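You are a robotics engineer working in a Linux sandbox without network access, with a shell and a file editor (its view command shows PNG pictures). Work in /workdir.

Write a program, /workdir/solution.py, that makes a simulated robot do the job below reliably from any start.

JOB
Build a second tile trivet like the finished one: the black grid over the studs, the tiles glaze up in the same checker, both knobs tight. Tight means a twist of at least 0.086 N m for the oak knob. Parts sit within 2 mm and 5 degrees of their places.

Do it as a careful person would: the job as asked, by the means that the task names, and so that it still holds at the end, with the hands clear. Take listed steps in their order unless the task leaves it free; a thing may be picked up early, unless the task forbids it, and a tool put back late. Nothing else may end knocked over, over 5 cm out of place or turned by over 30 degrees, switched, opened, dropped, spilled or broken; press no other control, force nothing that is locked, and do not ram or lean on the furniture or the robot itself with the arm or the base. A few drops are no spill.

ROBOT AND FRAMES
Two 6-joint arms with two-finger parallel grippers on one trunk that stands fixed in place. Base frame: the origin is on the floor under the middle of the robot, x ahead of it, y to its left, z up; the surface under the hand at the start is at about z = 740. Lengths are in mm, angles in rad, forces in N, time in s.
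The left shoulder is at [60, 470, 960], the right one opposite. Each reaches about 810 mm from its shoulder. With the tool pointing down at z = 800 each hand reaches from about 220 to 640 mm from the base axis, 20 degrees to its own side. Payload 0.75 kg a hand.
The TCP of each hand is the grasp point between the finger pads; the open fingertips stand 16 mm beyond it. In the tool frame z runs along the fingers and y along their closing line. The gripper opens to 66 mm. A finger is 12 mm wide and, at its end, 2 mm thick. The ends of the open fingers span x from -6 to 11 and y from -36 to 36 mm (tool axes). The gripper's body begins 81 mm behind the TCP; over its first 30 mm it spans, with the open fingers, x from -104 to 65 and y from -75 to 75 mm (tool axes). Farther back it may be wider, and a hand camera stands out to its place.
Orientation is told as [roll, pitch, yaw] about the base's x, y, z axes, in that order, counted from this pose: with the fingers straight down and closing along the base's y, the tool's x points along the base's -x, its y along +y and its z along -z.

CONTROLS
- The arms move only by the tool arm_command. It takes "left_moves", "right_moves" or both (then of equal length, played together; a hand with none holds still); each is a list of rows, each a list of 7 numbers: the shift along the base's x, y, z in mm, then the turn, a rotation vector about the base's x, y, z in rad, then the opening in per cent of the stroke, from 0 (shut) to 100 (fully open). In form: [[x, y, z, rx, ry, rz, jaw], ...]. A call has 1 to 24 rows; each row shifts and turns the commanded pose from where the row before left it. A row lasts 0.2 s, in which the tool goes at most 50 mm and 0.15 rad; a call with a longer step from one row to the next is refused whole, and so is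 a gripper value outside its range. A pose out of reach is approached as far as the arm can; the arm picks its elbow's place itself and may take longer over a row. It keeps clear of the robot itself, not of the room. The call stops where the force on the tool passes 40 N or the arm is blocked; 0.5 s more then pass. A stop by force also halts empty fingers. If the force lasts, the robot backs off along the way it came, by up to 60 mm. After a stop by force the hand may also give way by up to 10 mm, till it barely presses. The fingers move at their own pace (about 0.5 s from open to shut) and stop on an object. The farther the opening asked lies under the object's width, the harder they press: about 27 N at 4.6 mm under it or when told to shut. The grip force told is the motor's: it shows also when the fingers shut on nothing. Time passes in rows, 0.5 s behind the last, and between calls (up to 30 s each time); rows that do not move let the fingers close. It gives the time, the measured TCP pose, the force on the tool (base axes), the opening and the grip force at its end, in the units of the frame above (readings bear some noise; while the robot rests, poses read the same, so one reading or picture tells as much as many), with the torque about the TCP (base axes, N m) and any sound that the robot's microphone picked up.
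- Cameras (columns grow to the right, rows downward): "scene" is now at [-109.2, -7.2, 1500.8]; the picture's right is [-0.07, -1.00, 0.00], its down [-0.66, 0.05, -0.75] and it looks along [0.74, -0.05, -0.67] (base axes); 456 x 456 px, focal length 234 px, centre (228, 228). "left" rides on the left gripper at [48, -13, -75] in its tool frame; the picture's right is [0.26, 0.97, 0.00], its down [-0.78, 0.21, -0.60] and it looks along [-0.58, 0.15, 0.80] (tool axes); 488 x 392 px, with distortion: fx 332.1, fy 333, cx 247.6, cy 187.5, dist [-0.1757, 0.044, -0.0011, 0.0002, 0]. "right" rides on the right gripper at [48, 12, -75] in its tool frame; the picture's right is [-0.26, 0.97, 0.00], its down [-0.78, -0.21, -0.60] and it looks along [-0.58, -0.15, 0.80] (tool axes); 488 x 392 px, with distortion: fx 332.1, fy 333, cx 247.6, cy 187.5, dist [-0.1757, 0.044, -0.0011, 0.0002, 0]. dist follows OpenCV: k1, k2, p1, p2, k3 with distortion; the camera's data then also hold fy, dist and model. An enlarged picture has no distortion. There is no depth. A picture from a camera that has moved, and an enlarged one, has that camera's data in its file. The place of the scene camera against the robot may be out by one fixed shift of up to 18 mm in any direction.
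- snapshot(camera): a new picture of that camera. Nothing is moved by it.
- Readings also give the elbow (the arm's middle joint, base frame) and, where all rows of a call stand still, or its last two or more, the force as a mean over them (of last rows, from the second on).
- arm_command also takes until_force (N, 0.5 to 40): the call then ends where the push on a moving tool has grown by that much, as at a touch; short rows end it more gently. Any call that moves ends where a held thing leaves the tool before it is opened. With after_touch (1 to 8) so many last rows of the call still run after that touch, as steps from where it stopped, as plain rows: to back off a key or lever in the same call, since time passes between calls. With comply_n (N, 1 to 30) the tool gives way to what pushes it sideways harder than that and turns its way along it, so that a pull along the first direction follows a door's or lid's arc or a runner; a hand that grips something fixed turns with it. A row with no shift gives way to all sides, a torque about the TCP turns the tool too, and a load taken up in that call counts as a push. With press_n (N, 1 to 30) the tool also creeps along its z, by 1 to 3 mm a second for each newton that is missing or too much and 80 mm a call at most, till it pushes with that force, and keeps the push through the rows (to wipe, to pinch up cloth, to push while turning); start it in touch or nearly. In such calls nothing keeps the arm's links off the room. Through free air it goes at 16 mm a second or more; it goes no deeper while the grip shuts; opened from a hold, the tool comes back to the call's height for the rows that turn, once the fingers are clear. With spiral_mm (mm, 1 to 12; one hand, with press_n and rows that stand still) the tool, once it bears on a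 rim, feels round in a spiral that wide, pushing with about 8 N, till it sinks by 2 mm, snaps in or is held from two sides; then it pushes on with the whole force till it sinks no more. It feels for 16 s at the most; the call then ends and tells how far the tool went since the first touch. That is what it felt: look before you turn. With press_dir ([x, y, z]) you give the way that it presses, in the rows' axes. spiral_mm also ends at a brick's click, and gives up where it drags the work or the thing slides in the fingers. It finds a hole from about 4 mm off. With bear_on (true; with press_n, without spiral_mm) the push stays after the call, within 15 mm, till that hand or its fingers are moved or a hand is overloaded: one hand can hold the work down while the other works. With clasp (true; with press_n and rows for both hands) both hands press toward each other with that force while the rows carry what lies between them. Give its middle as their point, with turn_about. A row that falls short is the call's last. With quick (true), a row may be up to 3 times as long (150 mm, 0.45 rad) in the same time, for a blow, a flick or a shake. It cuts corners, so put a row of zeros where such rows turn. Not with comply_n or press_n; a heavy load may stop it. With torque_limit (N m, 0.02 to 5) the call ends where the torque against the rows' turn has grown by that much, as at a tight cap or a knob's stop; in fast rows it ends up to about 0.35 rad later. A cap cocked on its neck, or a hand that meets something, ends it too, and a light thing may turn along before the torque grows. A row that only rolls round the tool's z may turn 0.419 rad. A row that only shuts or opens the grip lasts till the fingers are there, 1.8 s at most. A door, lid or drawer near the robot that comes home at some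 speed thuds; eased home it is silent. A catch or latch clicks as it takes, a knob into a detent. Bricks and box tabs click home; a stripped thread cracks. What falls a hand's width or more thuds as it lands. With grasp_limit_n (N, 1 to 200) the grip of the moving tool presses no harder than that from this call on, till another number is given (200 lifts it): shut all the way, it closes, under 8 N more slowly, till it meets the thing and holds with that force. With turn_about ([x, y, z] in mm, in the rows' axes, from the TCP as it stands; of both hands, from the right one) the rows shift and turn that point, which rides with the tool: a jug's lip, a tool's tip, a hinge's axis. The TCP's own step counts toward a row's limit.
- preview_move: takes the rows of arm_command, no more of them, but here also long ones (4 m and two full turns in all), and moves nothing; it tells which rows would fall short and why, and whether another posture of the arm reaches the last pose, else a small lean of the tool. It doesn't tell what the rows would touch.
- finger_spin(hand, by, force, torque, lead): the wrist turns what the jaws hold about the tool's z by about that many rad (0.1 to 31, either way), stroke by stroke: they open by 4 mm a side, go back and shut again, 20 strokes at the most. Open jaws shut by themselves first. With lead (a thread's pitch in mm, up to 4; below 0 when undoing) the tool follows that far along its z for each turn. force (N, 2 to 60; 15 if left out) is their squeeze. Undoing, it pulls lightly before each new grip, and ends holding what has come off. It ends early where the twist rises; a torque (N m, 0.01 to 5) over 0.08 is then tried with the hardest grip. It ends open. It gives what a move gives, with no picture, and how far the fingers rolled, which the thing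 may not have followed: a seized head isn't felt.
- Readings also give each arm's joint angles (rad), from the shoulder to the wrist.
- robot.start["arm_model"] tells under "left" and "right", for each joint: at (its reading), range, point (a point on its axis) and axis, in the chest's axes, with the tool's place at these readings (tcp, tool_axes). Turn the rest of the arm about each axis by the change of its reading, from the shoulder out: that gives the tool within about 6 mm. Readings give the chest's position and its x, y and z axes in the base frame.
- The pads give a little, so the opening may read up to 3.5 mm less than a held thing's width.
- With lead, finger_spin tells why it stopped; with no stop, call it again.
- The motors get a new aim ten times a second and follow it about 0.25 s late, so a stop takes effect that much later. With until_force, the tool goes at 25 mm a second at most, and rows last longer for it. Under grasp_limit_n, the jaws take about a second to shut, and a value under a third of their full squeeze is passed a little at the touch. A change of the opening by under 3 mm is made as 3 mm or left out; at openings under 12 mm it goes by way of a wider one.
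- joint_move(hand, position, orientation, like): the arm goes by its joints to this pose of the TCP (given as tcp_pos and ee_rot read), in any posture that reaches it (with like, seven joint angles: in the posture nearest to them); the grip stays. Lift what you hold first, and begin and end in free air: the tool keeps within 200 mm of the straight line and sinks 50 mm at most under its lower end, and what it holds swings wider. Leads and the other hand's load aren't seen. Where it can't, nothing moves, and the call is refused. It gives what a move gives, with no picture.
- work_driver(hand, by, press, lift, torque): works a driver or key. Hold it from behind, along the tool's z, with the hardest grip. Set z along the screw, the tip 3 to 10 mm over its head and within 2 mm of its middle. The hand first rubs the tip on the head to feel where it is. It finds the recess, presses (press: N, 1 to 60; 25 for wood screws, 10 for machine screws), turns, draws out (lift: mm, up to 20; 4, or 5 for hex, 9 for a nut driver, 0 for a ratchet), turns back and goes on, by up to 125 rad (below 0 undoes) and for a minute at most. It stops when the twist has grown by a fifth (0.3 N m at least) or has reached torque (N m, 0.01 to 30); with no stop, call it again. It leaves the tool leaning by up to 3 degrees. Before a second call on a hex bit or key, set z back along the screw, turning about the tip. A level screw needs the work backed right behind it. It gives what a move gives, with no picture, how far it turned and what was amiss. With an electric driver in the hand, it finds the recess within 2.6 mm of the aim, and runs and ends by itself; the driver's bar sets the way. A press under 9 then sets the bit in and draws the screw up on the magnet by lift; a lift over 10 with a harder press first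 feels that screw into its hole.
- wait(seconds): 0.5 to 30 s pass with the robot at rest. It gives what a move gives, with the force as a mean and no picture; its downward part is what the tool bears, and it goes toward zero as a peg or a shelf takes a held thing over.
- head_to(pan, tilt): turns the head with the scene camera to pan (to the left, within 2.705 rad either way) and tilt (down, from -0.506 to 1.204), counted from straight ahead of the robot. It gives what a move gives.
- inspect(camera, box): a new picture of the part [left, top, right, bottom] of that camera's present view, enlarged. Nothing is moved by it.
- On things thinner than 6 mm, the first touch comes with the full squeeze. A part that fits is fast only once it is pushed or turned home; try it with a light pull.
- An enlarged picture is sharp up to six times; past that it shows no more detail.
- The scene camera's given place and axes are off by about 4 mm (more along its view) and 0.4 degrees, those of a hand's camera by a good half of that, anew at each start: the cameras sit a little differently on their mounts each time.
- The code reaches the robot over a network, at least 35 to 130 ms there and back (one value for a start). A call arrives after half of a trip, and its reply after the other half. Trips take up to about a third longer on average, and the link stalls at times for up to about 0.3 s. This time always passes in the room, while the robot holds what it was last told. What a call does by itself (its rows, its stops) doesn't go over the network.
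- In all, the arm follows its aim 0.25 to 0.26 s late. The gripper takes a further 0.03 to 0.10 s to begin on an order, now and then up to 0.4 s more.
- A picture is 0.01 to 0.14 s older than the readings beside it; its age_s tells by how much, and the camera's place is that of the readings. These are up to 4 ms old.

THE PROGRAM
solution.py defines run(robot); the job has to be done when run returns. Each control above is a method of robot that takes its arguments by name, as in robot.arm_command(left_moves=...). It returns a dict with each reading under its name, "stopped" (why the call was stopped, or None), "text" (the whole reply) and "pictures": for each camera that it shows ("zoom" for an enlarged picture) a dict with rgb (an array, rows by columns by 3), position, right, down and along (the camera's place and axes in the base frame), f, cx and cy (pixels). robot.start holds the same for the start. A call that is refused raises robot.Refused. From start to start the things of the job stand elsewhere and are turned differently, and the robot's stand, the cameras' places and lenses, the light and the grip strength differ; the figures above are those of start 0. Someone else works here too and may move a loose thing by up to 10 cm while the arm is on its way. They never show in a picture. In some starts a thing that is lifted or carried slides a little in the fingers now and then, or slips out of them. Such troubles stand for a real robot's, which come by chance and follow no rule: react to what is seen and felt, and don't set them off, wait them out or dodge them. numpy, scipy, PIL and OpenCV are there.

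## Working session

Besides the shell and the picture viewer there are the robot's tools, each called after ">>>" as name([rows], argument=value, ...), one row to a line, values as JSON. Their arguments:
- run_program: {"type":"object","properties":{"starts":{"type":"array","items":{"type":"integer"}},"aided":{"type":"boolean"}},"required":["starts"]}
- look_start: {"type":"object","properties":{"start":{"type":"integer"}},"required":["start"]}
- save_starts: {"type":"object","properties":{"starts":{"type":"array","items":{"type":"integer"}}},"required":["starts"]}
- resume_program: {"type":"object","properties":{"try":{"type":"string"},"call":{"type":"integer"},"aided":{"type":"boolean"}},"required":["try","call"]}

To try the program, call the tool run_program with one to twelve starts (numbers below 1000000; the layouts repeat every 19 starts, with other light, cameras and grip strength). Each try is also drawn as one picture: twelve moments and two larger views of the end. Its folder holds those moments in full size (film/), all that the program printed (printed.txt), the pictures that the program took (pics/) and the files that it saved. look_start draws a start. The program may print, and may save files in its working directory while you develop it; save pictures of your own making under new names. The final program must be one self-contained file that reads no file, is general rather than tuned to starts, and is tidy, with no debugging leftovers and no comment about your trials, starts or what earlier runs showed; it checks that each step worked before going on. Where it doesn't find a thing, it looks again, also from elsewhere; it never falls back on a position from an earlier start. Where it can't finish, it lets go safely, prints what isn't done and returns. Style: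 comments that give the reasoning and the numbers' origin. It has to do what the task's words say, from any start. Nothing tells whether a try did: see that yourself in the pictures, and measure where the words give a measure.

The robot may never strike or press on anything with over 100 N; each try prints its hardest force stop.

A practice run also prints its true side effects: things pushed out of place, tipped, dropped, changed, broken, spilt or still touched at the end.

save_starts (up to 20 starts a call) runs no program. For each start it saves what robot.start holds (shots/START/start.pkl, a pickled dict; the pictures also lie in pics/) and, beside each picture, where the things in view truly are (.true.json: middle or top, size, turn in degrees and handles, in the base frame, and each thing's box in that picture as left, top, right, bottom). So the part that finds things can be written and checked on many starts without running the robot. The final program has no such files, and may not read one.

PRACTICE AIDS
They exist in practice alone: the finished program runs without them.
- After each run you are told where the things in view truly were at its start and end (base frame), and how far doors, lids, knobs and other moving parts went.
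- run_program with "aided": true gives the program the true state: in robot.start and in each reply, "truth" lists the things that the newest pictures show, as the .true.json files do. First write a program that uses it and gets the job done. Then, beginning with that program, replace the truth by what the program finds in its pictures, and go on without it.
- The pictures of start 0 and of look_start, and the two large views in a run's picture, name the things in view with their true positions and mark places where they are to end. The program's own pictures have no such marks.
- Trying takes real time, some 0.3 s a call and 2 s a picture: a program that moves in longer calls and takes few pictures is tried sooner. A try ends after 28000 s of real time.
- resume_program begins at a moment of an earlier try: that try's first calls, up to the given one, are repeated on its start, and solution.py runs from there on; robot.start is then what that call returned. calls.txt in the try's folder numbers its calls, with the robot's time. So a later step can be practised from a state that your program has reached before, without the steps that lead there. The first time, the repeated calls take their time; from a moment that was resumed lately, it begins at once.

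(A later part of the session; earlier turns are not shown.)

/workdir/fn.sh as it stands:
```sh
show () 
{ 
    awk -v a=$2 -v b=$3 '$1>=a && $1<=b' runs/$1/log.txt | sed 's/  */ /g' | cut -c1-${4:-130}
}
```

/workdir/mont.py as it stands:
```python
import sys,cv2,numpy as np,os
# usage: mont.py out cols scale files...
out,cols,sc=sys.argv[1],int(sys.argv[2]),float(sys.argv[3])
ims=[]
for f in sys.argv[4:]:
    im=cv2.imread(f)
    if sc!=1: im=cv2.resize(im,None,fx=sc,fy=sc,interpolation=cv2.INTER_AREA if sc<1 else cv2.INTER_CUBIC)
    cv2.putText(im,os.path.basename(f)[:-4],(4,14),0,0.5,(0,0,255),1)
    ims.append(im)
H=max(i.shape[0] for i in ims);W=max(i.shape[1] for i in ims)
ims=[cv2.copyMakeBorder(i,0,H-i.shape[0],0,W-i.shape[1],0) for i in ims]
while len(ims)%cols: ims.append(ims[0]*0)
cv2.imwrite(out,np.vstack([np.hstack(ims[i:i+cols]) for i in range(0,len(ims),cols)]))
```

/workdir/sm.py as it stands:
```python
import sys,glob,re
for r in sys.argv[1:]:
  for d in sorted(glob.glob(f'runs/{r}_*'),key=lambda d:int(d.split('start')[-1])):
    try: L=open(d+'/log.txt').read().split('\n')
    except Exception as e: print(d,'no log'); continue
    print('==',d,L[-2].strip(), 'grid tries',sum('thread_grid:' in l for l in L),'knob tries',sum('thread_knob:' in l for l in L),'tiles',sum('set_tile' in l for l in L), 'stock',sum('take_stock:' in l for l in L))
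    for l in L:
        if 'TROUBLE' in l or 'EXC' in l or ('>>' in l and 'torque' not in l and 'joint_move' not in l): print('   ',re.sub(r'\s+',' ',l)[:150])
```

>>> run_program(starts=[25,47,57,58,66,68,72,75], aided=true)

```text
start 25: the program ran to its end; ended at 1597 s after 893 calls; force stops 0; side effects: none; picture: runs/044_start25/film.png
truly, at the start (base frame, mm): bare oak plinth middle [427.0, 39.0, 758.0], turned 147.0 degrees; black tile grid middle [416.0, -273.0, 764.0], turned -94.0 degrees; green tile middle [376.0, 379.0, 756.0], turned -94.0 degrees; cream tile middle [376.0, 231.0, 756.0], turned -89.0 degrees; green tile middle [376.0, 305.0, 756.0], turned -87.0 degrees; cream tile middle [450.0, 231.0, 756.0], turned -86.0 degrees; green tile middle [450.0, 379.0, 756.0], turned -91.0 degrees; cream tile middle [450.0, 305.0, 756.0], turned -93.0 degrees; green tile middle [524.0, 305.0, 756.0], turned -90.0 degrees; cream tile middle [574.0, 242.0, 753.0], turned -21.0 degrees; green tile middle [524.0, 379.0, 756.0], turned -88.0 degrees; oak knob middle [296.0, -434.0, 756.0], turned -91.0 degrees; oak knob middle [400.0, -465.0, 756.0], turned 80.0 degrees; grid board middle [416.0, -273.0, 750.0], turned -94.0 degrees; tile board middle [450.0, 305.0, 744.0], turned -90.0 degrees
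truly, at the end (base frame, mm): bare oak plinth middle [363.0, 20.0, 758.0], turned 92.0 degrees; black tile grid middle [363.0, 19.0, 762.0], turned 92.0 degrees; green tile middle [421.0, -35.0, 766.0], turned 92.0 degrees; cream tile middle [307.0, 18.0, 766.0], turned -88.0 degrees; green tile middle [418.0, 77.0, 766.0], turned 92.0 degrees; cream tile middle [419.0, 21.0, 766.0], turned -88.0 degrees; green tile middle [306.0, 73.0, 766.0], turned 1.0 degrees; cream tile middle [361.0, 75.0, 766.0], turned -178.0 degrees; green tile middle [308.0, -38.0, 766.0], turned -88.0 degrees; cream tile middle [365.0, -37.0, 766.0], turned -88.0 degrees; green tile middle [363.0, 19.0, 766.0], turned -89.0 degrees; oak knob middle [366.0, -87.0, 781.0], turned -26.0 degrees; oak knob middle [360.0, 127.0, 781.0], turned -89.0 degrees; tile board middle [450.0, 305.0, 744.0], turned -90.0 degrees; grid board middle [416.0, -273.0, 750.0], turned -94.0 degrees
Starting over from a new look: a tile does not lie flat in its pocket
Starting over from a new look: injected drop
Starting over from a new look: a part is not where it was
Starting over from a new look: injected drop
 893  1590 cpu 204

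start 47: the program ran to its end; ended at 2833 s after 1255 calls; force stops 0; side effects: none; picture: runs/044_start47/film.png
truly, at the start (base frame, mm): bare oak plinth middle [484.0, 72.0, 758.0], turned -86.0 degrees; black tile grid middle [386.0, -225.0, 764.0], turned -89.0 degrees; green tile middle [386.0, 435.0, 756.0], turned -98.0 degrees; cream tile middle [375.0, 288.0, 756.0], turned -93.0 degrees; green tile middle [381.0, 362.0, 756.0], turned -91.0 degrees; cream tile middle [449.0, 282.0, 756.0], turned -90.0 degrees; green tile middle [460.0, 430.0, 756.0], turned -95.0 degrees; cream tile middle [455.0, 356.0, 756.0], turned -97.0 degrees; green tile middle [528.0, 350.0, 756.0], turned -94.0 degrees; cream tile middle [592.0, 299.0, 747.0], turned -98.0 degrees; green tile middle [534.0, 424.0, 756.0], turned -92.0 degrees; oak knob middle [316.0, -359.0, 765.0], turned -89.0 degrees; oak knob middle [444.0, -422.0, 756.0], turned -172.0 degrees; grid board middle [386.0, -225.0, 750.0], turned -89.0 degrees; tile board middle [455.0, 356.0, 744.0], turned -94.0 degrees
truly, at the end (base frame, mm): bare oak plinth middle [359.0, 69.0, 758.0], turned -90.0 degrees; black tile grid middle [359.0, 69.0, 762.0], turned 90.0 degrees; green tile middle [304.0, 13.0, 766.0], turned 90.0 degrees; cream tile middle [416.0, 68.0, 766.0], turned 90.0 degrees; green tile middle [416.0, 12.0, 766.0], turned 90.0 degrees; cream tile middle [360.0, 125.0, 766.0], turned 0.0 degrees; green tile middle [415.0, 125.0, 766.0], turned 0.0 degrees; cream tile middle [304.0, 68.0, 766.0], turned 90.0 degrees; green tile middle [360.0, 69.0, 766.0], turned 90.0 degrees; cream tile middle [360.0, 13.0, 766.0], turned 0.0 degrees; green tile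 middle [303.0, 125.0, 766.0], turned 90.0 degrees; oak knob middle [359.0, 176.0, 781.0], turned 64.0 degrees; tile board middle [455.0, 356.0, 744.0], turned -94.0 degrees; grid board middle [386.0, -225.0, 750.0], turned -89.0 degrees
Starting over from a new look: injected drop
Starting over from a new look: injected drop
Starting over from a new look: injected drop
Starting over from a new look: a knob is not to be seen
Starting over from a new look: a knob is not to be seen
Starting over from a new look: a knob is not to be seen
Starting over from a new look: a knob is not to be seen
Starting over from a new look: a knob is not to be seen
Starting over from a new look: a knob is not to be seen
Starting over from a new look: a knob is not to be seen
Starting over from a new look: a knob is not to be seen
Starting over from a new look: a knob is not to be seen
Starting over from a new look: a knob is not to be seen
Starting over from a new look: a knob is not to be seen
Starting over from a new look: a knob is not to be seen
Starting over from a new look: a knob is not to be seen
Starting over from a new look: a knob is not to be seen
Starting over from a new look: a knob is not to be seen
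Starting over from a new look: a knob is not to be seen
Starting over from a new look: a knob is not to be seen
Starting over from a new look: a knob is not to be seen
Starting over from a new look: a knob is not to be seen
Starting over from a new look: a knob is not to be seen
Starting over from a new look: a knob is not to be seen
Starting over from a new look: a knob is not to be seen
Starting over from a new look: a knob is not to be seen
Not done: 1 of the knobs not tight
1255  2833 cpu 710

start 57: the program ran to its end; ended at 3072 s after 1389 calls; force stops 0; side effects: trivet knob0 on the floor; picture: runs/044_start57/film.png
truly, at the start (base frame, mm): bare oak plinth middle [530.0, 25.0, 758.0], turned -90.0 degrees; black tile grid middle [435.0, -271.0, 764.0], turned -88.0 degrees; green tile middle [450.0, 355.0, 756.0], turned -89.0 degrees; cream tile middle [421.0, 211.0, 754.0], turned -174.0 degrees; green tile middle [457.0, 282.0, 756.0], turned -82.0 degrees; cream tile middle [537.0, 214.0, 756.0], turned -81.0 degrees; green tile middle [524.0, 362.0, 756.0], turned -86.0 degrees; cream tile middle [530.0, 288.0, 756.0], turned -88.0 degrees; green tile middle [604.0, 294.0, 756.0], turned -85.0 degrees; cream tile middle [610.0, 220.0, 756.0], turned -87.0 degrees; green tile middle [598.0, 368.0, 756.0], turned -83.0 degrees; oak knob middle [367.0, -406.0, 765.0], turned -88.0 degrees; oak knob middle [465.0, -475.0, 756.0], turned -131.0 degrees; tile board middle [530.0, 288.0, 744.0], turned -85.0 degrees; grid board middle [435.0, -271.0, 750.0], turned -88.0 degrees; blue t-shirt middle [698.0, 604.0, 784.0], its own corners (two of the hem, then the upper outer ends) [[809.0, 608.0, 743.0], [695.0, 605.0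, 741.0], [798.0, 675.0, 741.0], [773.0, 545.0, 741.0]], the middle of its top edge [575.0, 636.0, 743.0], 12% lying open
truly, at the end (base frame, mm): bare oak plinth middle [402.0, 34.0, 758.0], turned -88.0 degrees; black tile grid middle [403.0, 35.0, 762.0], turned 92.0 degrees; green tile middle [403.0, 35.0, 766.0], turned 2.0 degrees; cream tile middle [401.0, 91.0, 766.0], turned 2.0 degrees; green tile middle [457.0, 93.0, 766.0], turned 2.0 degrees; cream tile middle [347.0, 32.0, 766.0], turned -178.0 degrees; green tile middle [345.0, 89.0, 766.0], turned -178.0 degrees; cream tile middle [459.0, 37.0, 766.0], turned -88.0 degrees; green tile middle [461.0, -20.0, 766.0], turned 2.0 degrees; cream tile middle [405.0, -22.0, 766.0], turned -178.0 degrees; green tile middle [349.0, -24.0, 766.0], turned -88.0 degrees; oak knob middle [399.0, 141.0, 781.0], turned -8.0 degrees; grid board middle [436.0, -273.0, 750.0], turned -89.0 degrees; tile board middle [531.0, 288.0, 744.0], turned -85.0 degrees
Starting over from a new look: the left arm stopped: stopped in row 7 (left hand): the held thing left the tool; the commanded pose is now the measured one
Starting over from a new look: injected drop
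Starting over from a new look: injected drop
Starting over from a new look: injected drop
Starting over from a new look: injected drop
Starting over from a new look: a knob is not to be seen
Starting over from a new look: a knob is not to be seen
Starting over from a new look: a knob is not to be seen
Starting over from a new look: a knob is not to be seen
Starting over from a new look: a knob is not to be seen
Starting over from a new look: a knob is not to be seen
Starting over from a new look: a knob is not to be seen
Starting over from a new look: a knob is not to be seen
Starting over from a new look: a knob is not to be seen
Starting over from a new look: a knob is not to be seen
Starting over from a new look: a knob is not to be seen
Starting over from a new look: a knob is not to be seen
Starting over from a new look: a knob is not to be seen
Starting over from a new look: a knob is not to be seen
Starting over from a new look: a knob is not to be seen
Starting over from a new look: a knob is not to be seen
Starting over from a new look: a knob is not to be seen
Starting over from a new look: a knob is not to be seen
Starting over from a new look: a knob is not to be seen
Starting over from a new look: a knob is not to be seen
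Starting over from a new look: a knob is not to be seen
Starting over from a new look: a knob is not to be seen
Starting over from a new look: a knob is not to be seen
Not done: 1 of the knobs not tight
1389  3072 cpu 893

start 58: the program ran to its end; ended at 1885 s after 978 calls; force stops 0; side effects: none; picture: runs/044_start58/film.png
truly, at the start (base frame, mm): bare oak plinth middle [480.0, 20.0, 758.0], turned -98.0 degrees; black tile grid middle [476.0, -300.0, 764.0], turned -89.0 degrees; green tile middle [426.0, 379.0, 756.0], turned -94.0 degrees; cream tile middle [426.0, 231.0, 756.0], turned -89.0 degrees; green tile middle [426.0, 305.0, 756.0], turned -87.0 degrees; cream tile middle [500.0, 231.0, 756.0], turned -86.0 degrees; green tile middle [500.0, 379.0, 756.0], turned -91.0 degrees; cream tile middle [500.0, 305.0, 756.0], turned -93.0 degrees; green tile middle [589.0, 306.0, 756.0], turned -7.0 degrees; cream tile middle [574.0, 231.0, 756.0], turned -92.0 degrees; green tile middle [574.0, 379.0, 756.0], turned -88.0 degrees; oak knob middle [405.0, -433.0, 765.0], turned -89.0 degrees; oak knob middle [340.0, -455.0, 756.0], turned 175.0 degrees; tile board middle [500.0, 305.0, 744.0], turned -90.0 degrees; grid board middle [476.0, -300.0, 750.0], turned -89.0 degrees
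truly, at the end (base frame, mm): bare oak plinth middle [412.0, -9.0, 758.0], turned -89.0 degrees; black tile grid middle [413.0, -10.0, 762.0], turned 91.0 degrees; green tile middle [468.0, 48.0, 766.0], turned -88.0 degrees; cream tile middle [412.0, 46.0, 766.0], turned 91.0 degrees; green tile middle [358.0, -67.0, 766.0], turned -89.0 degrees; cream tile middle [439.0, 349.0, 769.0], turned 2.0 degrees; green tile middle [356.0, 45.0, 766.0], turned 91.0 degrees; cream tile middle [357.0, -11.0, 766.0], turned 1.0 degrees; green tile middle [590.0, 305.0, 756.0], turned -7.0 degrees; cream tile middle [576.0, 230.0, 756.0], turned -92.0 degrees; green tile middle [413.0, -10.0, 766.0], turned -89.0 degrees; oak knob middle [405.0, -433.0, 765.0], turned -89.0 degrees; oak knob middle [340.0, -455.0, 756.0], turned 175.0 degrees; grid board middle [476.0, -300.0, 750.0], turned -89.0 degrees; tile board middle [502.0, 304.0, 744.0], turned -90.0 degrees
Starting over from a new look: the left arm stopped: stopped in row 11 (left hand): the held thing left the tool; the commanded pose is now the measured one
Starting over from a new look: injected drop
Starting over from a new look: a part is not where it was
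Starting over from a new look: the hand has come down on something
Not done: 3 of the tiles not set, 2 of the knobs not tight
 978  1885 cpu 535

start 66: the program ran to its end; ended at 1530 s after 792 calls; force stops 0; side effects: none; picture: runs/044_start66/film.png
truly, at the start (base frame, mm): bare oak plinth middle [484.0, 72.0, 758.0], turned -86.0 degrees; black tile grid middle [386.0, -225.0, 764.0], turned -89.0 degrees; green tile middle [386.0, 435.0, 756.0], turned -98.0 degrees; cream tile middle [375.0, 288.0, 756.0], turned -93.0 degrees; green tile middle [381.0, 362.0, 756.0], turned -91.0 degrees; cream tile middle [449.0, 282.0, 756.0], turned -90.0 degrees; green tile middle [460.0, 430.0, 756.0], turned -95.0 degrees; cream tile middle [455.0, 356.0, 756.0], turned -97.0 degrees; green tile middle [528.0, 350.0, 756.0], turned -94.0 degrees; cream tile middle [592.0, 299.0, 747.0], turned -98.0 degrees; green tile middle [534.0, 424.0, 756.0], turned -92.0 degrees; oak knob middle [316.0, -359.0, 765.0], turned -89.0 degrees; oak knob middle [444.0, -422.0, 756.0], turned -172.0 degrees; grid board middle [386.0, -225.0, 750.0], turned -89.0 degrees; tile board middle [455.0, 356.0, 744.0], turned -94.0 degrees
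truly, at the end (base frame, mm): bare oak plinth middle [359.0, 70.0, 758.0], turned -91.0 degrees; black tile grid middle [359.0, 70.0, 762.0], turned 89.0 degrees; green tile middle [414.0, 13.0, 766.0], turned -1.0 degrees; cream tile middle [416.0, 69.0, 766.0], turned 178.0 degrees; green tile middle [302.0, 16.0, 766.0], turned 179.0 degrees; cream tile middle [361.0, 126.0, 766.0], turned 179.0 degrees; green tile middle [360.0, 70.0, 766.0], turned 88.0 degrees; cream tile middle [303.0, 71.0, 766.0], turned 179.0 degrees; green tile middle [417.0, 125.0, 766.0], turned -1.0 degrees; cream tile middle [357.0, 14.0, 766.0], turned 179.0 degrees; green tile middle [304.0, 127.0, 766.0], turned 178.0 degrees; oak knob middle [356.0, -37.0, 781.0], turned 36.0 degrees; oak knob middle [361.0, 177.0, 781.0], turned -147.0 degrees; tile board middle [455.0, 356.0, 744.0], turned -94.0 degrees; grid board middle [386.0, -225.0, 750.0], turned -89.0 degrees
Starting over from a new look: a tile does not lie flat in its pocket
Starting over from a new look: injected drop
Starting over from a new look: injected drop
Starting over from a new look: injected drop
 792  1519 cpu 284

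start 68: the program ran to its end; ended at 1534 s after 856 calls; force stops 0; side effects: none; picture: runs/044_start68/film.png
truly, at the start (base frame, mm): bare oak plinth middle [450.0, 77.0, 758.0], turned -93.0 degrees; black tile grid middle [408.0, -225.0, 764.0], turned -95.0 degrees; green tile middle [399.0, 441.0, 756.0], turned -100.0 degrees; cream tile middle [384.0, 294.0, 756.0], turned -95.0 degrees; green tile middle [391.0, 368.0, 756.0], turned -93.0 degrees; cream tile middle [458.0, 287.0, 756.0], turned -92.0 degrees; green tile middle [472.0, 434.0, 756.0], turned -97.0 degrees; cream tile middle [465.0, 360.0, 756.0], turned -99.0 degrees; green tile middle [539.0, 353.0, 756.0], turned -96.0 degrees; cream tile middle [531.0, 279.0, 756.0], turned -98.0 degrees; green tile middle [546.0, 427.0, 756.0], turned -94.0 degrees; oak knob middle [324.0, -351.0, 765.0], turned -95.0 degrees; oak knob middle [473.0, -412.0, 756.0], turned 170.0 degrees; tile board middle [465.0, 360.0, 744.0], turned -96.0 degrees; grid board middle [408.0, -225.0, 750.0], turned -95.0 degrees; blue t-shirt middle [648.0, 654.0, 784.0], its own corners (two of the hem, then the upper outer ends) [[759.0, 658.0, 743.0], [645.0, 655.0, 741.0], [748.0, 725.0, 741.0], [723.0, 595.0, 741.0]], the middle of its top edge [525.0, 686.0, 743.0], 12% lying open
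truly, at the end (base frame, mm): bare oak plinth middle [346.0, 75.0, 758.0], turned -90.0 degrees; black tile grid middle [347.0, 74.0, 762.0], turned 90.0 degrees; green tile middle [403.0, 19.0, 766.0], turned -90.0 degrees; cream tile middle [403.0, 75.0, 766.0], turned -180.0 degrees; green tile middle [347.0, 74.0, 766.0], turned -180.0 degrees; cream tile middle [346.0, 130.0, 766.0], turned 1.0 degrees; green tile middle [291.0, 130.0, 766.0], turned -180.0 degrees; cream tile middle [291.0, 74.0, 766.0], turned 90.0 degrees; green tile middle [291.0, 18.0, 766.0], turned -180.0 degrees; cream tile middle [347.0, 18.0, 766.0], turned -179.0 degrees; green tile middle [402.0, 131.0, 766.0], turned -90.0 degrees; oak knob middle [347.0, -32.0, 781.0], turned 93.0 degrees; oak knob middle [346.0, 182.0, 781.0], turned -55.0 degrees; tile board middle [465.0, 360.0, 744.0], turned -96.0 degrees; grid board middle [408.0, -225.0, 750.0], turned -95.0 degrees
Starting over from a new look: the right arm stopped: stopped in row 5 (right hand): the held thing left the tool; the commanded pose is now the measured one
Starting over from a new look: injected drop
Starting over from a new look: injected drop
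Starting over from a new look: injected drop
 856  1529 cpu 133

start 72: the program ran to its end; ended at 3240 s after 1501 calls; force stops 6, the hardest at 41 N; side effects: none; picture: runs/044_start72/film.png
truly, at the start (base frame, mm): bare oak plinth middle [472.0, 25.0, 758.0], turned 0.0 degrees; black tile grid middle [483.0, -294.0, 764.0], turned -102.0 degrees; green tile middle [426.0, 329.0, 756.0], turned -94.0 degrees; cream tile middle [426.0, 181.0, 756.0], turned -89.0 degrees; green tile middle [426.0, 255.0, 756.0], turned -87.0 degrees; cream tile middle [500.0, 181.0, 756.0], turned -86.0 degrees; green tile middle [500.0, 329.0, 756.0], turned -91.0 degrees; cream tile middle [500.0, 255.0, 756.0], turned -93.0 degrees; green tile middle [574.0, 255.0, 756.0], turned -90.0 degrees; cream tile middle [574.0, 181.0, 756.0], turned -92.0 degrees; green tile middle [589.0, 325.0, 756.0], turned 38.0 degrees; oak knob middle [369.0, -524.0, 756.0], turned 155.0 degrees; oak knob middle [526.0, -439.0, 765.0], turned -102.0 degrees; grid board middle [483.0, -294.0, 750.0], turned -102.0 degrees; tile board middle [500.0, 255.0, 744.0], turned -90.0 degrees
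truly, at the end (base frame, mm): bare oak plinth middle [406.0, 9.0, 758.0], turned -93.0 degrees; black tile grid middle [407.0, 10.0, 762.0], turned 87.0 degrees; green tile middle [465.0, 63.0, 766.0], turned -3.0 degrees; cream tile middle [409.0, 65.0, 766.0], turned -3.0 degrees; green tile middle [353.0, 69.0, 766.0], turned 87.0 degrees; cream tile middle [462.0, 7.0, 766.0], turned -93.0 degrees; green tile middle [406.0, 10.0, 766.0], turned -93.0 degrees; cream tile middle [351.0, 13.0, 766.0], turned -93.0 degrees; green tile middle [459.0, -50.0, 766.0], turned -3.0 degrees; cream tile middle [403.0, -46.0, 766.0], turned 177.0 degrees; green tile middle [347.0, -43.0, 766.0], turned -3.0 degrees; oak knob middle [435.0, -470.0, 755.0], turned -139.0 degrees; oak knob middle [412.0, 116.0, 781.0], turned 63.0 degrees; grid board middle [511.0, -298.0, 750.0], turned -112.0 degrees; red napkin middle [669.0, -559.0, 758.0], its own corners [[664.0, -644.0, 741.0], [582.0, -525.0, 741.0], [612.0, -513.0, 741.0], [768.0, -526.0, 741.0]], 29% lying open; tile board middle [500.0, 255.0, 744.0], turned -90.0 degrees
rop
Starting over from a new look: the right arm stopped: stopped in row 4 (right hand): the force on the tool passed its limit at 40 N (the readings are from after the stop); the commanded pose is now the measured one
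Starting over from a new look: the hand has come down on something
Starting over from a new look: the hand has come down on something
Starting over from a new look: the right arm stopped: stopped in row 3 (right hand): the force on the tool passed its limit at 40 N (the readings are from after the stop); the commanded pose is now the measured one
Starting over from a new look: the right arm stopped: stopped in row 4 (right hand): the force on the tool passed its limit at 40 N (the readings are from after the stop); the commanded pose is now the measured one
Starting over from a new look: the right arm stopped: stopped in row 4 (right hand): the force on the tool passed its limit at 41 N (the readings are from after the stop); the commanded pose is now the measured one
Starting over from a new look: the right arm stopped: stopped in row 4 (right hand): the force on the tool passed its limit at 40 N (the readings are from after the stop); the commanded pose is now the measured one
Starting over from a new look: the right arm stopped: stopped in row 4 (right hand): the force on the tool passed its limit at 40 N (the readings are from after the stop); the commanded pose is now the measured one
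Starting over from a new look: the hand has come down on something
Starting over from a new look: the hand has come down on something
Starting over from a new look: the hand has come down on something
Starting over from a new look: the hand has come down on something
Starting over from a new look: the hand has come down on something
Starting over from a new look: a knob is not to be seen
Starting over from a new look: a knob is not to be seen
Starting over from a new look: a knob is not to be seen
Starting over from a new look: the hand has come down on something
Starting over from a new look: a knob is not to be seen
Starting over from a new look: a knob is not to be seen
Starting over from a new look: a knob is not to be seen
Starting over from a new look: the hand has come down on something
Starting over from a new look: a knob is not to be seen
Starting over from a new look: a knob is not to be seen
Starting over from a new look: a knob is not to be seen
Starting over from a new look: a part is not where it was
1501  3240     CAPPED
1501  3240 cpu 859

start 75: the program ran to its end; ended at 1932 s after 999 calls; force stops 0; side effects: none; picture: runs/044_start75/film.png
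truly, at the start (base frame, mm): bare oak plinth middle [393.0, 19.0, 758.0], turned -86.0 degrees; black tile grid middle [376.0, -298.0, 764.0], turned -93.0 degrees; green tile middle [326.0, 379.0, 756.0], turned -94.0 degrees; cream tile middle [326.0, 231.0, 756.0], turned -89.0 degrees; green tile middle [326.0, 305.0, 756.0], turned -87.0 degrees; cream tile middle [400.0, 231.0, 756.0], turned -86.0 degrees; green tile middle [400.0, 379.0, 756.0], turned -91.0 degrees; cream tile middle [400.0, 305.0, 756.0], turned -93.0 degrees; green tile middle [474.0, 305.0, 756.0], turned -90.0 degrees; cream tile middle [474.0, 231.0, 756.0], turned -92.0 degrees; green tile middle [474.0, 379.0, 756.0], turned -88.0 degrees; oak knob middle [278.0, -497.0, 756.0], turned -13.0 degrees; oak knob middle [442.0, -433.0, 765.0], turned -93.0 degrees; tile board middle [400.0, 305.0, 744.0], turned -90.0 degrees; grid board middle [376.0, -298.0, 750.0], turned -93.0 degrees
truly, at the end (base frame, mm): bare oak plinth middle [326.0, -9.0, 758.0], turned -90.0 degrees; black tile grid middle [327.0, -9.0, 762.0], turned 90.0 degrees; green tile middle [383.0, -65.0, 766.0], turned -90.0 degrees; cream tile middle [271.0, -9.0, 766.0], turned -180.0 degrees; green tile middle [271.0, -65.0, 766.0], turned 0.0 degrees; cream tile middle [327.0, 47.0, 766.0], turned 91.0 degrees; green tile middle [327.0, -9.0, 766.0], turned -90.0 degrees; cream tile middle [328.0, -65.0, 766.0], turned -90.0 degrees; green tile middle [270.0, 47.0, 766.0], turned 180.0 degrees; cream tile middle [384.0, -9.0, 766.0], turned -90.0 degrees; green tile middle [383.0, 47.0, 766.0], turned 90.0 degrees; oak knob middle [327.0, -116.0, 781.0], turned 14.0 degrees; oak knob middle [326.0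, 98.0, 781.0], turned 49.0 degrees; grid board middle [376.0, -298.0, 750.0], turned -93.0 degrees; tile board middle [400.0, 305.0, 744.0], turned -90.0 degrees; red napkin middle [569.0, -509.0, 758.0], its own corners [[564.0, -594.0, 741.0], [482.0, -475.0, 741.0], [512.0, -463.0, 741.0], [668.0, -476.0, 741.0]], 29% lying open
Starting over from a new look: injected drop
Starting over from a new look: a part is not where it was
Starting over from a new look: a tile does not lie flat in its pocket
Starting over from a new look: injected drop
Starting over from a new look: the left arm stopped: stopped in row 1 (left hand): the held thing left the tool; the commanded pose is now the measured one
Starting over from a new look: a part is not where it was
Starting over from a new look: injected drop
Starting over from a new look: injected drop
 999  1929 cpu 359
```

```bash
cd /workdir && . ./fn.sh; python sm.py 044 | grep -v "not to be seen\|went since" | cut -c1-110 | grep "==\|left the" ; grep -n "turn cost\|gather:" runs/044_start58/log.txt | sed 's/  */ /g' | cut -c1-190 | tail -44 | head -24; grep -h WIDE runs/044*/log.txt | sed 's/  */ /g' | cut -c1-50 | awk '{print $4,$5,$6,$7}' | sort | awk '{printf "%s; ", $0}' | cut -c1-3500
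```

```text
== runs/044_start25 893  1590 cpu 204 grid tries 3 knob tries 3 tiles 9 stock 16
== runs/044_start47 1255  2833 cpu 710 grid tries 1 knob tries 1 tiles 10 stock 33
== runs/044_start57 1389  3072 cpu 893 grid tries 1 knob tries 1 tiles 12 stock 37
     130 264 >> arm_command stopped in row 7 (left hand): the held thing left the tool; the commanded pose is 
     130 264 TROUBLE the left arm stopped: stopped in row 7 (left hand): the held thing left the tool; the com
== runs/044_start58 978  1885 cpu 535 grid tries 3 knob tries 0 tiles 8 stock 27
     164 277 >> arm_command stopped in row 11 (left hand): the held thing left the tool; the commanded pose is
     164 277 TROUBLE the left arm stopped: stopped in row 11 (left hand): the held thing left the tool; the co
== runs/044_start66 792  1519 cpu 284 grid tries 1 knob tries 2 tiles 10 stock 13
== runs/044_start68 856  1529 cpu 133 grid tries 1 knob tries 2 tiles 10 stock 17
     48 74 >> arm_command stopped in row 5 (right hand): the held thing left the tool; the commanded pose is n
     48 74 TROUBLE the right arm stopped: stopped in row 5 (right hand): the held thing left the tool; the com
== runs/044_start72 1501  3240 cpu 859 grid tries 1 knob tries 1 tiles 11 stock 42
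== runs/044_start75 999  1929 cpu 359 grid tries 2 knob tries 2 tiles 12 stock 19
     303 645 >> arm_command stopped in row 1 (left hand): the held thing left the tool; the commanded pose is 
     303 645 TROUBLE the left arm stopped: stopped in row 1 (left hand): the held thing left the tool; the com
319: 336 566 gather: c[573 236 753]t0 g[591 312 751]t0 c[429 334 770]t116
321: 336 566 turn cost 3.0 left lean 46>-30 [429.3 328.3 772.8] yaw100.9 tilt116.4 -> [426.9 236.9 761.8] yaw-135.0 tilt40.1 3s
351: 368 633 gather: c[573 236 753]t0 g[591 312 751]t0 c[438 239 749]t180
353: 368 633 turn cost 9.0 left lean 45>-39 [437.9 238.9 755.7] yaw89.8 tilt180.0 -> [428. 346.8 770.2] yaw-90.0 tilt95.7 2s
387: 401 701 gather: g[591 312 751]t0 c[573 236 753]t0 c[431 343 765]t90
389: 401 701 turn cost 1.9 left lean -35>15 [431.2 336.5 765.1] yaw122.1 tilt89.8 -> [433.1 249.1 761.8] yaw-135.0 tilt40.1 3s
419: 430 760 gather: g[591 312 751]t0 c[574 236 753]t0 c[436 253 749]t180
421: 430 760 turn cost 9.7 left lean -30>54 [436.3 253.1 755.4] yaw45.0 tilt180.0 -> [428. 354.8 770.2] yaw90.0 tilt95.7 2s
451: 461 811 gather: c[573 236 753]t0 g[591 312 751]t0 c[429 354 767]t90
453: 461 811 turn cost 1.9 left lean -35>15 [428.8 347.4 766.7] yaw46.1 tilt89.8 -> [433.1 257.1 761.8] yaw-135.0 tilt40.1 3s
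483: 489 867 gather: c[573 236 753]t0 g[591 312 751]t0 c[434 256 751]t180
485: 489 867 turn cost 9.3 left lean -30>54 [434.1 256.1 757.7] yaw49.7 tilt180.0 -> [428. 358.8 770.2] yaw90.0 tilt95.7 2s
514: 521 920 gather: c[574 236 753]t0 g[591 312 751]t0 c[432 358 765]t95
516: 521 920 turn cost 2.1 left lean -30>25 [431.4 351. 765.5] yaw-48.5 tilt95.4 -> [359.1 183.1 752.8] yaw-135.0 tilt40.1 3s
546: 549 978 gather: c[574 236 753]t0 g[592 312 751]t0 c[361 185 743]t180
548: 549 978 turn cost 9.7 left lean 45>-39 [361.3 185.4 749.9] yaw44.9 tilt180.0 -> [428. 346.8 770.2] yaw-90.0 tilt95.7 2s
579: 578 1035 gather: c[574 236 753]t0 g[591 312 751]t0 c[431 337 762]t90
581: 578 1035 turn cost 2.0 left lean 20>-30 [430.9 330.1 762.2] yaw-121.0 tilt89.8 -> [426.9 238.9 761.8] yaw-135.0 tilt40.1 3s
611: 608 1094 gather: c[574 236 753]t0 g[591 312 751]t0 c[426 238 751]t180
613: 608 1094 turn cost 9.4 left lean -30>54 [425.8 238.2 757.4] yaw44.9 tilt179.9 -> [428. 346.8 770.2] yaw90.0 tilt95.7 2s
646: 643 1165 gather: c[585 238 743]t0 g[592 311 752]t0 c[431 347 765]t90
648: 643 1165 turn cost 1.9 left lean -35>15 [430.6 339.9 765.2] yaw86.1 tilt89.7 -> [433.1 249.1 761.8] yaw-135.0 tilt40.1 3s
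678: 672 1222 gather: c[585 238 743]t0 g[592 311 751]t0 c[434 249 751]t180
680: 672 1222 turn cost 9.3 left lean -30>54 [433.8 249.4 757.7] yaw48.6 tilt180.0 -> [430. 350.8 770.2] yaw90.0 tilt95.7 2s
cream 0.89 WIDE0.70 d0.8/5.7; cream 0.90 WIDE0.79 d2.3/5.6; cream 0.91 WIDE0.77 d1.3/4.0; cream 0.94 WIDE0.51 d11.1/27.9; cream 0.95 WIDE0.80 d1.7/4.2; cream 0.95 WIDE0.83 d1.3/3.6; green 0.86 WIDE0.75 d2.3/9.2; green 0.90 WIDE0.73 d4.0/0.7; green 0.90 WIDE0.76 d0.4/7.5; green 0.96 WIDE0.84 d3.2/5.2; green 0.99 WIDE0.81 d1.2/1.8; grid 1.00 WIDE0.84 d1.6/1.5; knob 0.75 WIDE0.54 d5.7/12.2; knob 0.80 WIDE0.67 d3.2/9.4; knob 0.86 WIDE0.75 d2.0/5.6; knob 0.88 WIDE0.66 d2.8/7.9; knob 0.95 WIDE0.84 d0.3/0.2; plinth 0.91 WIDE0.58 d9.1/0.7; plinth 0.93 WIDE0.64 d7.1/1.0; plinth 0.94 WIDE0.82 d26.4/4.3; plinth 0.99 WIDE0.55 d8.3/0.4; plinth 0.99 WIDE0.56 d8.4/2.0; 
```

```bash
cd /workdir && . ./fn.sh; show 044_start58 368 412 150 | grep -v "check head\|see grid"; ls runs/044_start58 | grep "d0[345]" | tr '\n' ' '; python mont.py v/a.png 3 1.0 runs/044_start58/d0401.jpg runs/044_start58/d0461.jpg runs/044_start58/d0521.jpg runs/044_start58/d0578.jpg runs/044_start58/d0643.jpg runs/044_start58/d0336.jpg
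```

```text
 368 633 stance cream 1.00 off[ 1. -4. -9.] [437.9 238.9 755.7] yaw179.8 tilt180.0 TRUE z756 t180
 368 633 gather: c[573 236 753]t0 g[591 312 751]t0 c[438 239 749]t180
 368 633 set_aside Sighting(sha
 368 633 turn cost 9.0 left lean 45>-39 [437.9 238.9 755.7] yaw89.8 tilt180.0 -> [428. 346.8 770.2] yaw-90.0 tilt95.7 2s
 370 644 travel: left miss[-0.8 0.9 0.2] [ 0.3 -0.1 -0.7] F[ 0. -1. 4.]
 372 646 see cream 0.91 d4.6/1.3 [436.4 237.7 758.7] yaw89.2 tilt178.9
 372 646 grab left cream tilt46 q[ 0.24 0.59 1.94 1.14 0.8 -2.29]
 373 647 settle: True miss[0.6 0.9 1.8] [ 0.3 -0.2 0.2] F[-8. 1. 5.]
 374 648 grip: 0 -> 38.9
 376 650 see cream 0.99 d3.4/0.7 held [ 7.3 0.1 -6.6] yaw-0.4 tilt45.7
 378 660 travel: left miss[ 0. -0.4 2.2] [-0.1 -0.4 -0. ] F[10. -0. -7.]
 379 660 see cream 1.00 d0.2/0.9 held [ 7.2 0.1 -6.6] yaw-0.5 tilt46.4
 379 660 set_down [[ -0. -1
 381 662 settle: True miss[1.4 0.6 0.8] [-0.1 0. -0.1] F[2. 0. 4.]
 382 664 push: miss[0.9 0.1 0.9] [-0.1 -0.1 0. ] F[2. 0. 5.]
 382 664 release at [428.9 346.9 769.1] yaw-91.2 tilt95.6
 383 664 grip: 54 -> 53.8
 384 666 take_stock 
 395 669 take_stock: edge 298.0 on True filled 6 loose g[591 312 744]0.94 c[573 236 746]0.93 k[ 412 -436 740]0.95 k[ 342 -455 737]0.94
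 395 669 gather 3
 397 686 travel: left miss[-2. -0.6 -0.1] [-0. -0.1 0.3] F[ 2. -1. 5.]
 398 686 stance cream 0.81 off[-8. -4. 9.] [429. 334.6 767. ] yaw-109.9 tilt90.2 TRUE z769 t90
 398 686 stance cream 0.58 off[-9. 14. -2.] [428.6 360.2 762.8] yaw-179.9 tilt180.0 TRUE z769 t90
 400 701 travel: left miss[ 1.6 1.3 -1.2] [ 0.1 -0.1 -0.5] F[-8. 4. 1.]
 401 701 stance cream 0.89 off[-6. -2. 7.] [431.2 336.5 765.1] yaw122.1 tilt89.8 TRUE z769 t90
 401 701 stance cream 0.67 off[-10. 39. -1.] [427.4 385.1 764.3] yaw-179.3 tilt180.0 TRUE z769 t90
 401 701 gather: g[591 312 751]t0 c[573 236 753]t0 c[431 343 765]t90
 401 701 set_aside Sighting(sha
 401 701 turn cost 1.9 left lean -35>15 [431.2 336.5 765.1] yaw122.1 tilt89.8 -> [433.1 249.1 761.8] yaw-135.0 tilt40.1 3s
 402 717 travel: left miss[1.1 0.6 0.1] [ 0.1 0.1 -0.2] F[ 2. -0. 4.]
 404 718 see cream 0.91 d3.8/4.6 [429.6 333.6 765.6] yaw-100.7 tilt94.3
 404 718 grab left cream tilt-39 q[0.03 0.46 2.01 0.81 0.83 0.95]
 405 720 settle: True miss[-0.6 1.3 -0.5] [ 0.4 -0.1 -0. ] F[-8. -1. 4.]
 406 721 grip: 0 -> 38.9
 408 723 see cream 0.90 WIDE0.79 d2.3/5.6 held [-10.7 -1. 20.2] yaw-179.6 tilt130.5
 410 734 travel: left miss[-1.7 -0.1 -2.4] [-0. 0.4 0.2] F[-9. 5. 1.]
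 411 734 see cream 0.93 d1.6/0.5 held [-9.4 -1.1 19.7] yaw-179.7 tilt130.0
 411 734 set_down [[ -0.54 0
d0302.jpg d0303.jpg d0306.jpg d0310.jpg d0314.jpg d0317.jpg d0332.jpg d0333.jpg d0336.jpg d0340.jpg d0347.jpg d0350.jpg d0364.jpg d0365.jpg d0368.jpg d0372.jpg d0376.jpg d0379.jpg d0394.jpg d0395.jpg d0398.jpg d0401.jpg d0404.jpg d0408.jpg d0411.jpg d0426.jpg d0427.jpg d0430.jpg d0433.jpg d0439.jpg d0442.jpg d0457.jpg d0458.jpg d0461.jpg d0464.jpg d0468.jpg d0471.jpg d0485.jpg d0486.jpg d0489.jpg d0491.jpg d0499.jpg d0502.jpg d0517.jpg d0518.jpg d0521.jpg d0524.jpg d0528.jpg d0531.jpg d0545.jpg d0546.jpg d0549.jpg d0553.jpg d0557.jpg d0560.jpg d0574.jpg d0575.jpg d0578.jpg d0581.jpg d0586.jpg d0589.jpg 
```

View /workdir/v/a.png

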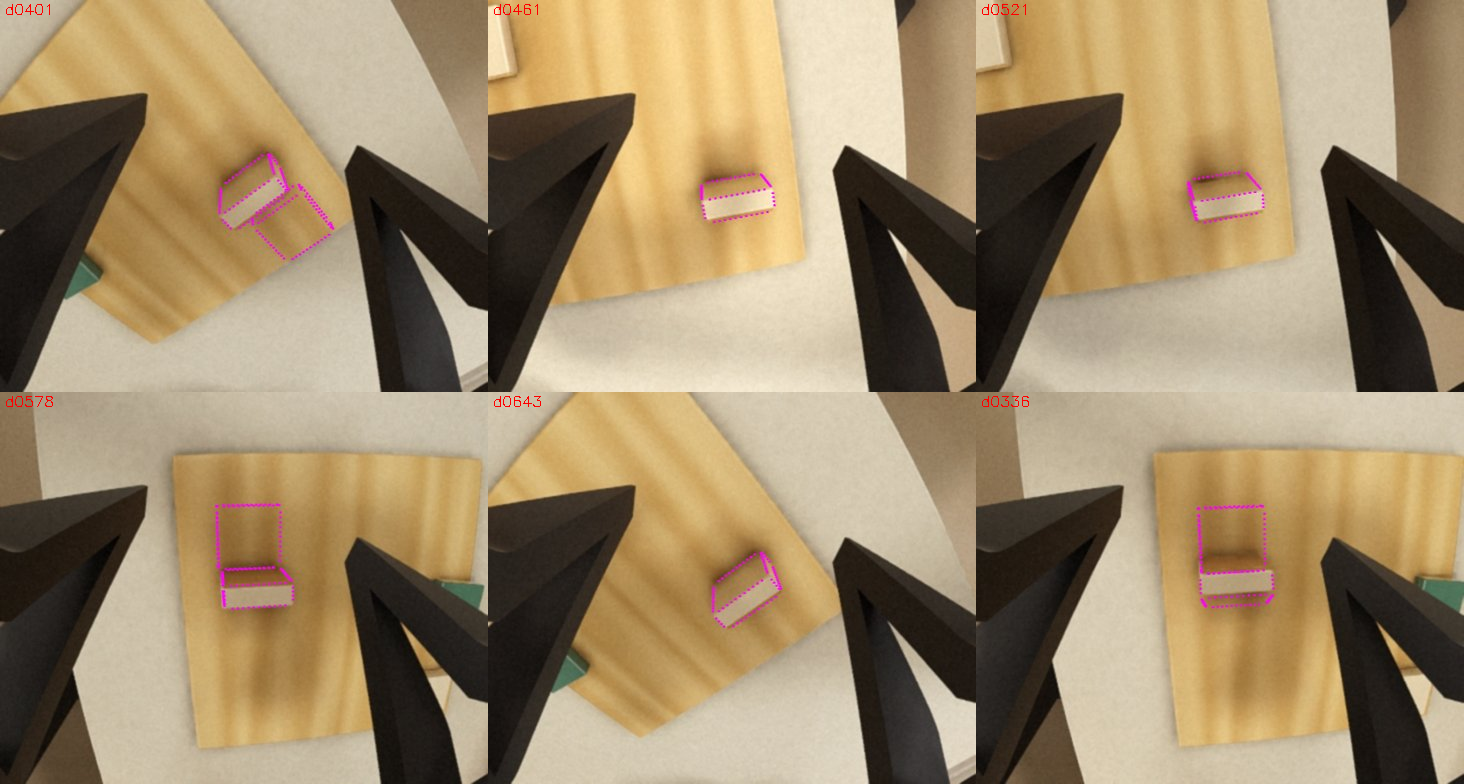

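```bash
cd /workdir && . ./fn.sh; grep -n "INJECT\|turn cost\|gather:\|TROUBLE\|FORCED\|release at" runs/044_start72/log.txt | sed 's/  */ /g; s/^[0-9]*://' | cut -c1-150 | awk '$1>560' | head -70; echo; grep  "INJECT\|gather:\|FORCED\|turn cost" runs/044_start47/log.txt | sed 's/  */ /g' | cut -c1-150 | tail -32 | head -10;  grep  "INJECT\|FORCED\|turn cost" runs/044_start57/log.txt runs/044_start[26]*/log.txt runs/044_start75/log.txt | sed 's/  */ /g' | cut -c10-170 | grep -i "knob\|FORCED"
```

```text
 567 1100 INJECT knob [408.8 -68.1 813.1] yaw-54.2 tilt17.3
 570 1104 TROUBLE injected drop
 571 1106 release at [409. -68.7 838.1] yaw-54.5 tilt17.6
 586 1137 gather: k[ 539 -457 757]t0 k[ 367 -103 759]t170
 586 1137 turn cost 16.9 right lean 41>-34 [ 368.1 -100.8 775. ] yaw-92.8 tilt169.9 -> [ 464. -271.9 767. ] yaw-90.0 tilt95.7 3s
 592 1156 TROUBLE the right arm stopped: stopped in row 4 (right hand): the force on the tool passed its limit at 40 N (the readings are from after th
 606 1187 gather: k[ 539 -457 757]t0 k[ 366 -104 761]t171
 606 1187 turn cost 18.1 right lean 42>-34 [ 367.9 -101.7 777.4] yaw-155.9 tilt171.1 -> [ 464. -271.9 767. ] yaw-90.0 tilt95.7 3s
 613 1208 TROUBLE the hand has come down on something
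 627 1238 gather: k[ 539 -457 757]t0 k[ 366 -103 757]t168
 627 1238 turn cost 19.1 right lean -18>54 [ 368.3 -100. 773.2] yaw56.0 tilt168.4 -> [ 452.6 -276.6 767. ] yaw135.0 tilt95.7 3s
 633 1254 TROUBLE the hand has come down on something
 647 1282 gather: k[ 539 -458 757]t0 k[ 366 -102 759]t170
 647 1282 turn cost 18.6 right lean -26>49 [367.2 -99.9 774.5] yaw87.4 tilt169.8 -> [ 452.6 -276.6 767. ] yaw135.0 tilt95.7 3s
 653 1298 TROUBLE the right arm stopped: stopped in row 3 (right hand): the force on the tool passed its limit at 40 N (the readings are from after th
 671 1340 gather: k[ 539 -458 757]t0 k[ 365 -103 759]t171
 671 1340 turn cost 18.1 right lean -27>49 [ 366.5 -101.1 774.9] yaw29.7 tilt170.6 -> [ 452.6 -276.6 767. ] yaw135.0 tilt95.7 4s
 676 1359 TROUBLE the right arm stopped: stopped in row 4 (right hand): the force on the tool passed its limit at 40 N (the readings are from after th
 690 1386 gather: k[ 538 -457 757]t0 k[ 364 -103 760]t171
 690 1386 turn cost 18.6 right lean -27>49 [ 365.3 -100.7 775.7] yaw100.6 tilt171.2 -> [ 452.6 -276.6 767. ] yaw135.0 tilt95.7 4s
 695 1402 TROUBLE the right arm stopped: stopped in row 4 (right hand): the force on the tool passed its limit at 41 N (the readings are from after th
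 724 1477 gather: k[ 538 -457 757]t0 k[ 366 -103 758]t170
 724 1477 turn cost 19.0 right lean 39>-39 [ 368. -100.5 773.6] yaw-61.3 tilt169.5 -> [ 464. -304.1 767. ] yaw90.0 tilt95.7 3s
 729 1493 TROUBLE the right arm stopped: stopped in row 4 (right hand): the force on the tool passed its limit at 40 N (the readings are from after th
 748 1535 gather: k[ 538 -458 757]t0 k[ 365 -103 758]t172
 748 1535 turn cost 18.2 right lean 43>-34 [ 366.3 -101.4 774.3] yaw-149.6 tilt171.6 -> [ 464. -271.9 767. ] yaw-90.0 tilt95.7 3s
 753 1554 TROUBLE the right arm stopped: stopped in row 4 (right hand): the force on the tool passed its limit at 40 N (the readings are from after th
 776 1607 gather: k[ 538 -458 757]t0
 791 1644 release at [357.1 3.8 773.5] yaw-62.8 tilt0.6
 950 1945 release at [418.5 110.4 760.3] yaw34.4 tilt0.5
 967 1974 gather: k[ 366 -103 759]t170
 967 1974 turn cost 18.3 right lean 41>-34 [ 367.4 -100.8 774.5] yaw-93.2 tilt169.6 -> [ 464. -271.9 767. ] yaw-90.0 tilt95.7 3s
 973 1992 TROUBLE the hand has come down on something
 987 2019 gather: k[ 363 -107 757]t177
 987 2019 turn cost 19.5 right lean 39>-44 [ 362.7 -106.5 772.8] yaw-14.7 tilt177.2 -> [ 464. -304.1 767. ] yaw90.0 tilt95.7 3s
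 996 2041 TROUBLE the hand has come down on something
1010 2066 gather: k[ 363 -109 757]t170
1010 2066 turn cost 19.0 left lean -25>49 [ 362.6 -111.5 773.2] yaw-96.2 tilt169.5 -> [442. 342.1 767. ] yaw90.0 tilt95.7 3s
1020 2093 TROUBLE the hand has come down on something
1034 2120 gather: k[ 363 -109 756]t170
1034 2120 turn cost 18.3 left lean 35>-39 [ 363. -111.6 772.3] yaw85.1 tilt170.1 -> [442. 309.9 767. ] yaw90.0 tilt95.7 3s
1044 2145 TROUBLE the hand has come down on something
1057 2167 gather: k[ 363 -109 757]t168
1057 2167 turn cost 16.3 right lean 38>-34 [ 363.5 -111.9 772.8] yaw95.6 tilt168.3 -> [ 464. -271.9 767. ] yaw-90.0 tilt95.7 3s
1064 2190 TROUBLE the hand has come down on something
1091 2262 gather: 
1091 2262 TROUBLE a knob is not to be seen
1119 2336 gather: 
1119 2336 TROUBLE a knob is not to be seen
1141 2390 gather: 
1141 2390 TROUBLE a knob is not to be seen
1167 2447 gather: k[ 364 -109 756]t170
1167 2447 turn cost 17.1 left lean 32>-44 [ 364.2 -111.8 771.6] yaw114.7 tilt170.5 -> [442. 309.9 767. ] yaw90.0 tilt95.7 3s
1176 2469 TROUBLE the hand has come down on something
1208 2543 gather: 
1208 2543 TROUBLE a knob is not to be seen
1234 2614 gather: 
1234 2614 TROUBLE a knob is not to be seen
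1257 2669 gather: 
1257 2669 TROUBLE a knob is not to be seen
1278 2714 gather: k[ 362 -109 757]t168
1278 2714 turn cost 15.7 right lean -28>44 [ 362. -111.8 773. ] yaw-99.0 tilt168.2 -> [ 452.6 -276.6 767. ] yaw135.0 tilt95.7 3s
1284 2732 TROUBLE the hand has come down on something
1314 2808 gather: 
1314 2808 TROUBLE a knob is not to be seen
1339 2873 gather: 
1339 2873 TROUBLE a knob is not to be seen
1364 2936 gather: 
1364 2936 TROUBLE a knob is not to be seen
1391 3007 gather: k[ 363 -109 755]t169

 365 733 INJECT knob [391.7 -73.3 815.9] yaw139.7 tilt18.2
 385 769 gather: k[ 327 -357 756]t0 k[426 -75 758]t85
 385 769 FORCED ENDS
 385 769 turn cost 6.4 right lean -0>-0 [412. -67.5 756.6] yaw-28.9 tilt85.5 -> [ 350.6 -204.6 767. ] yaw135.0 tilt95.7 1s
 414 823 gather: k[ 326 -356 757]t0 k[ 363 -213 758]t87
 414 823 turn cost 3.1 right lean 42>-39 [ 352.3 -201.6 757.4] yaw133.5 tilt87.3 -> [ 452. -203.6 749.9] yaw-90.0 tilt5.7 2s
 442 867 gather: k[ 462 -205 756]t0 k[ 326 -356 756]t0
 471 942 INJECT knob [329.8 78.7 819.7] yaw-45.6 tilt13.6
 498 994 gather: k[ 326 -356 756]t0
 658 1339 gather: 
start57/log.txt: 495 912 INJECT knob [ 428. -242.5 814.8] yaw-37.5 tilt9.8
start57/log.txt: 514 945 FORCED ENDS
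start57/log.txt: 595 1114 INJECT knob [377.3 92. 821. ] yaw-62.0 tilt17.8
start25/log.txt: 373 650 INJECT knob [396.1 -91.7 817.1] yaw-44.1 tilt23.3
start25/log.txt: 424 744 FORCED ENDS
start25/log.txt: 476 837 INJECT knob [ 381.3 -143.1 808.8] yaw-24.8 tilt2.6
start66/log.txt: 398 769 INJECT knob [ 459.8 -237.9 807.7] yaw71.8 tilt0.1
start66/log.txt: 426 822 INJECT knob [324.2 -4.4 813.1] yaw161.0 tilt15.0
start66/log.txt: 449 865 FORCED ENDS
start68/log.txt: 385 667 INJECT knob [362.1 -39. 815.5] yaw114.4 tilt26.3
start68/log.txt: 404 689 FORCED ENDS
start68/log.txt: 505 860 INJECT knob [ 390.2 -221.7 820.5] yaw47.6 tilt27.5
start75/log.txt: 593 1178 FORCED ENDS
start75/log.txt: 649 1277 INJECT knob [ 418.9 -190.3 808.3] yaw97.5 tilt0.1
start75/log.txt: 676 1318 INJECT knob [325.3 -52.4 809. ] yaw132.2 tilt0.3
```

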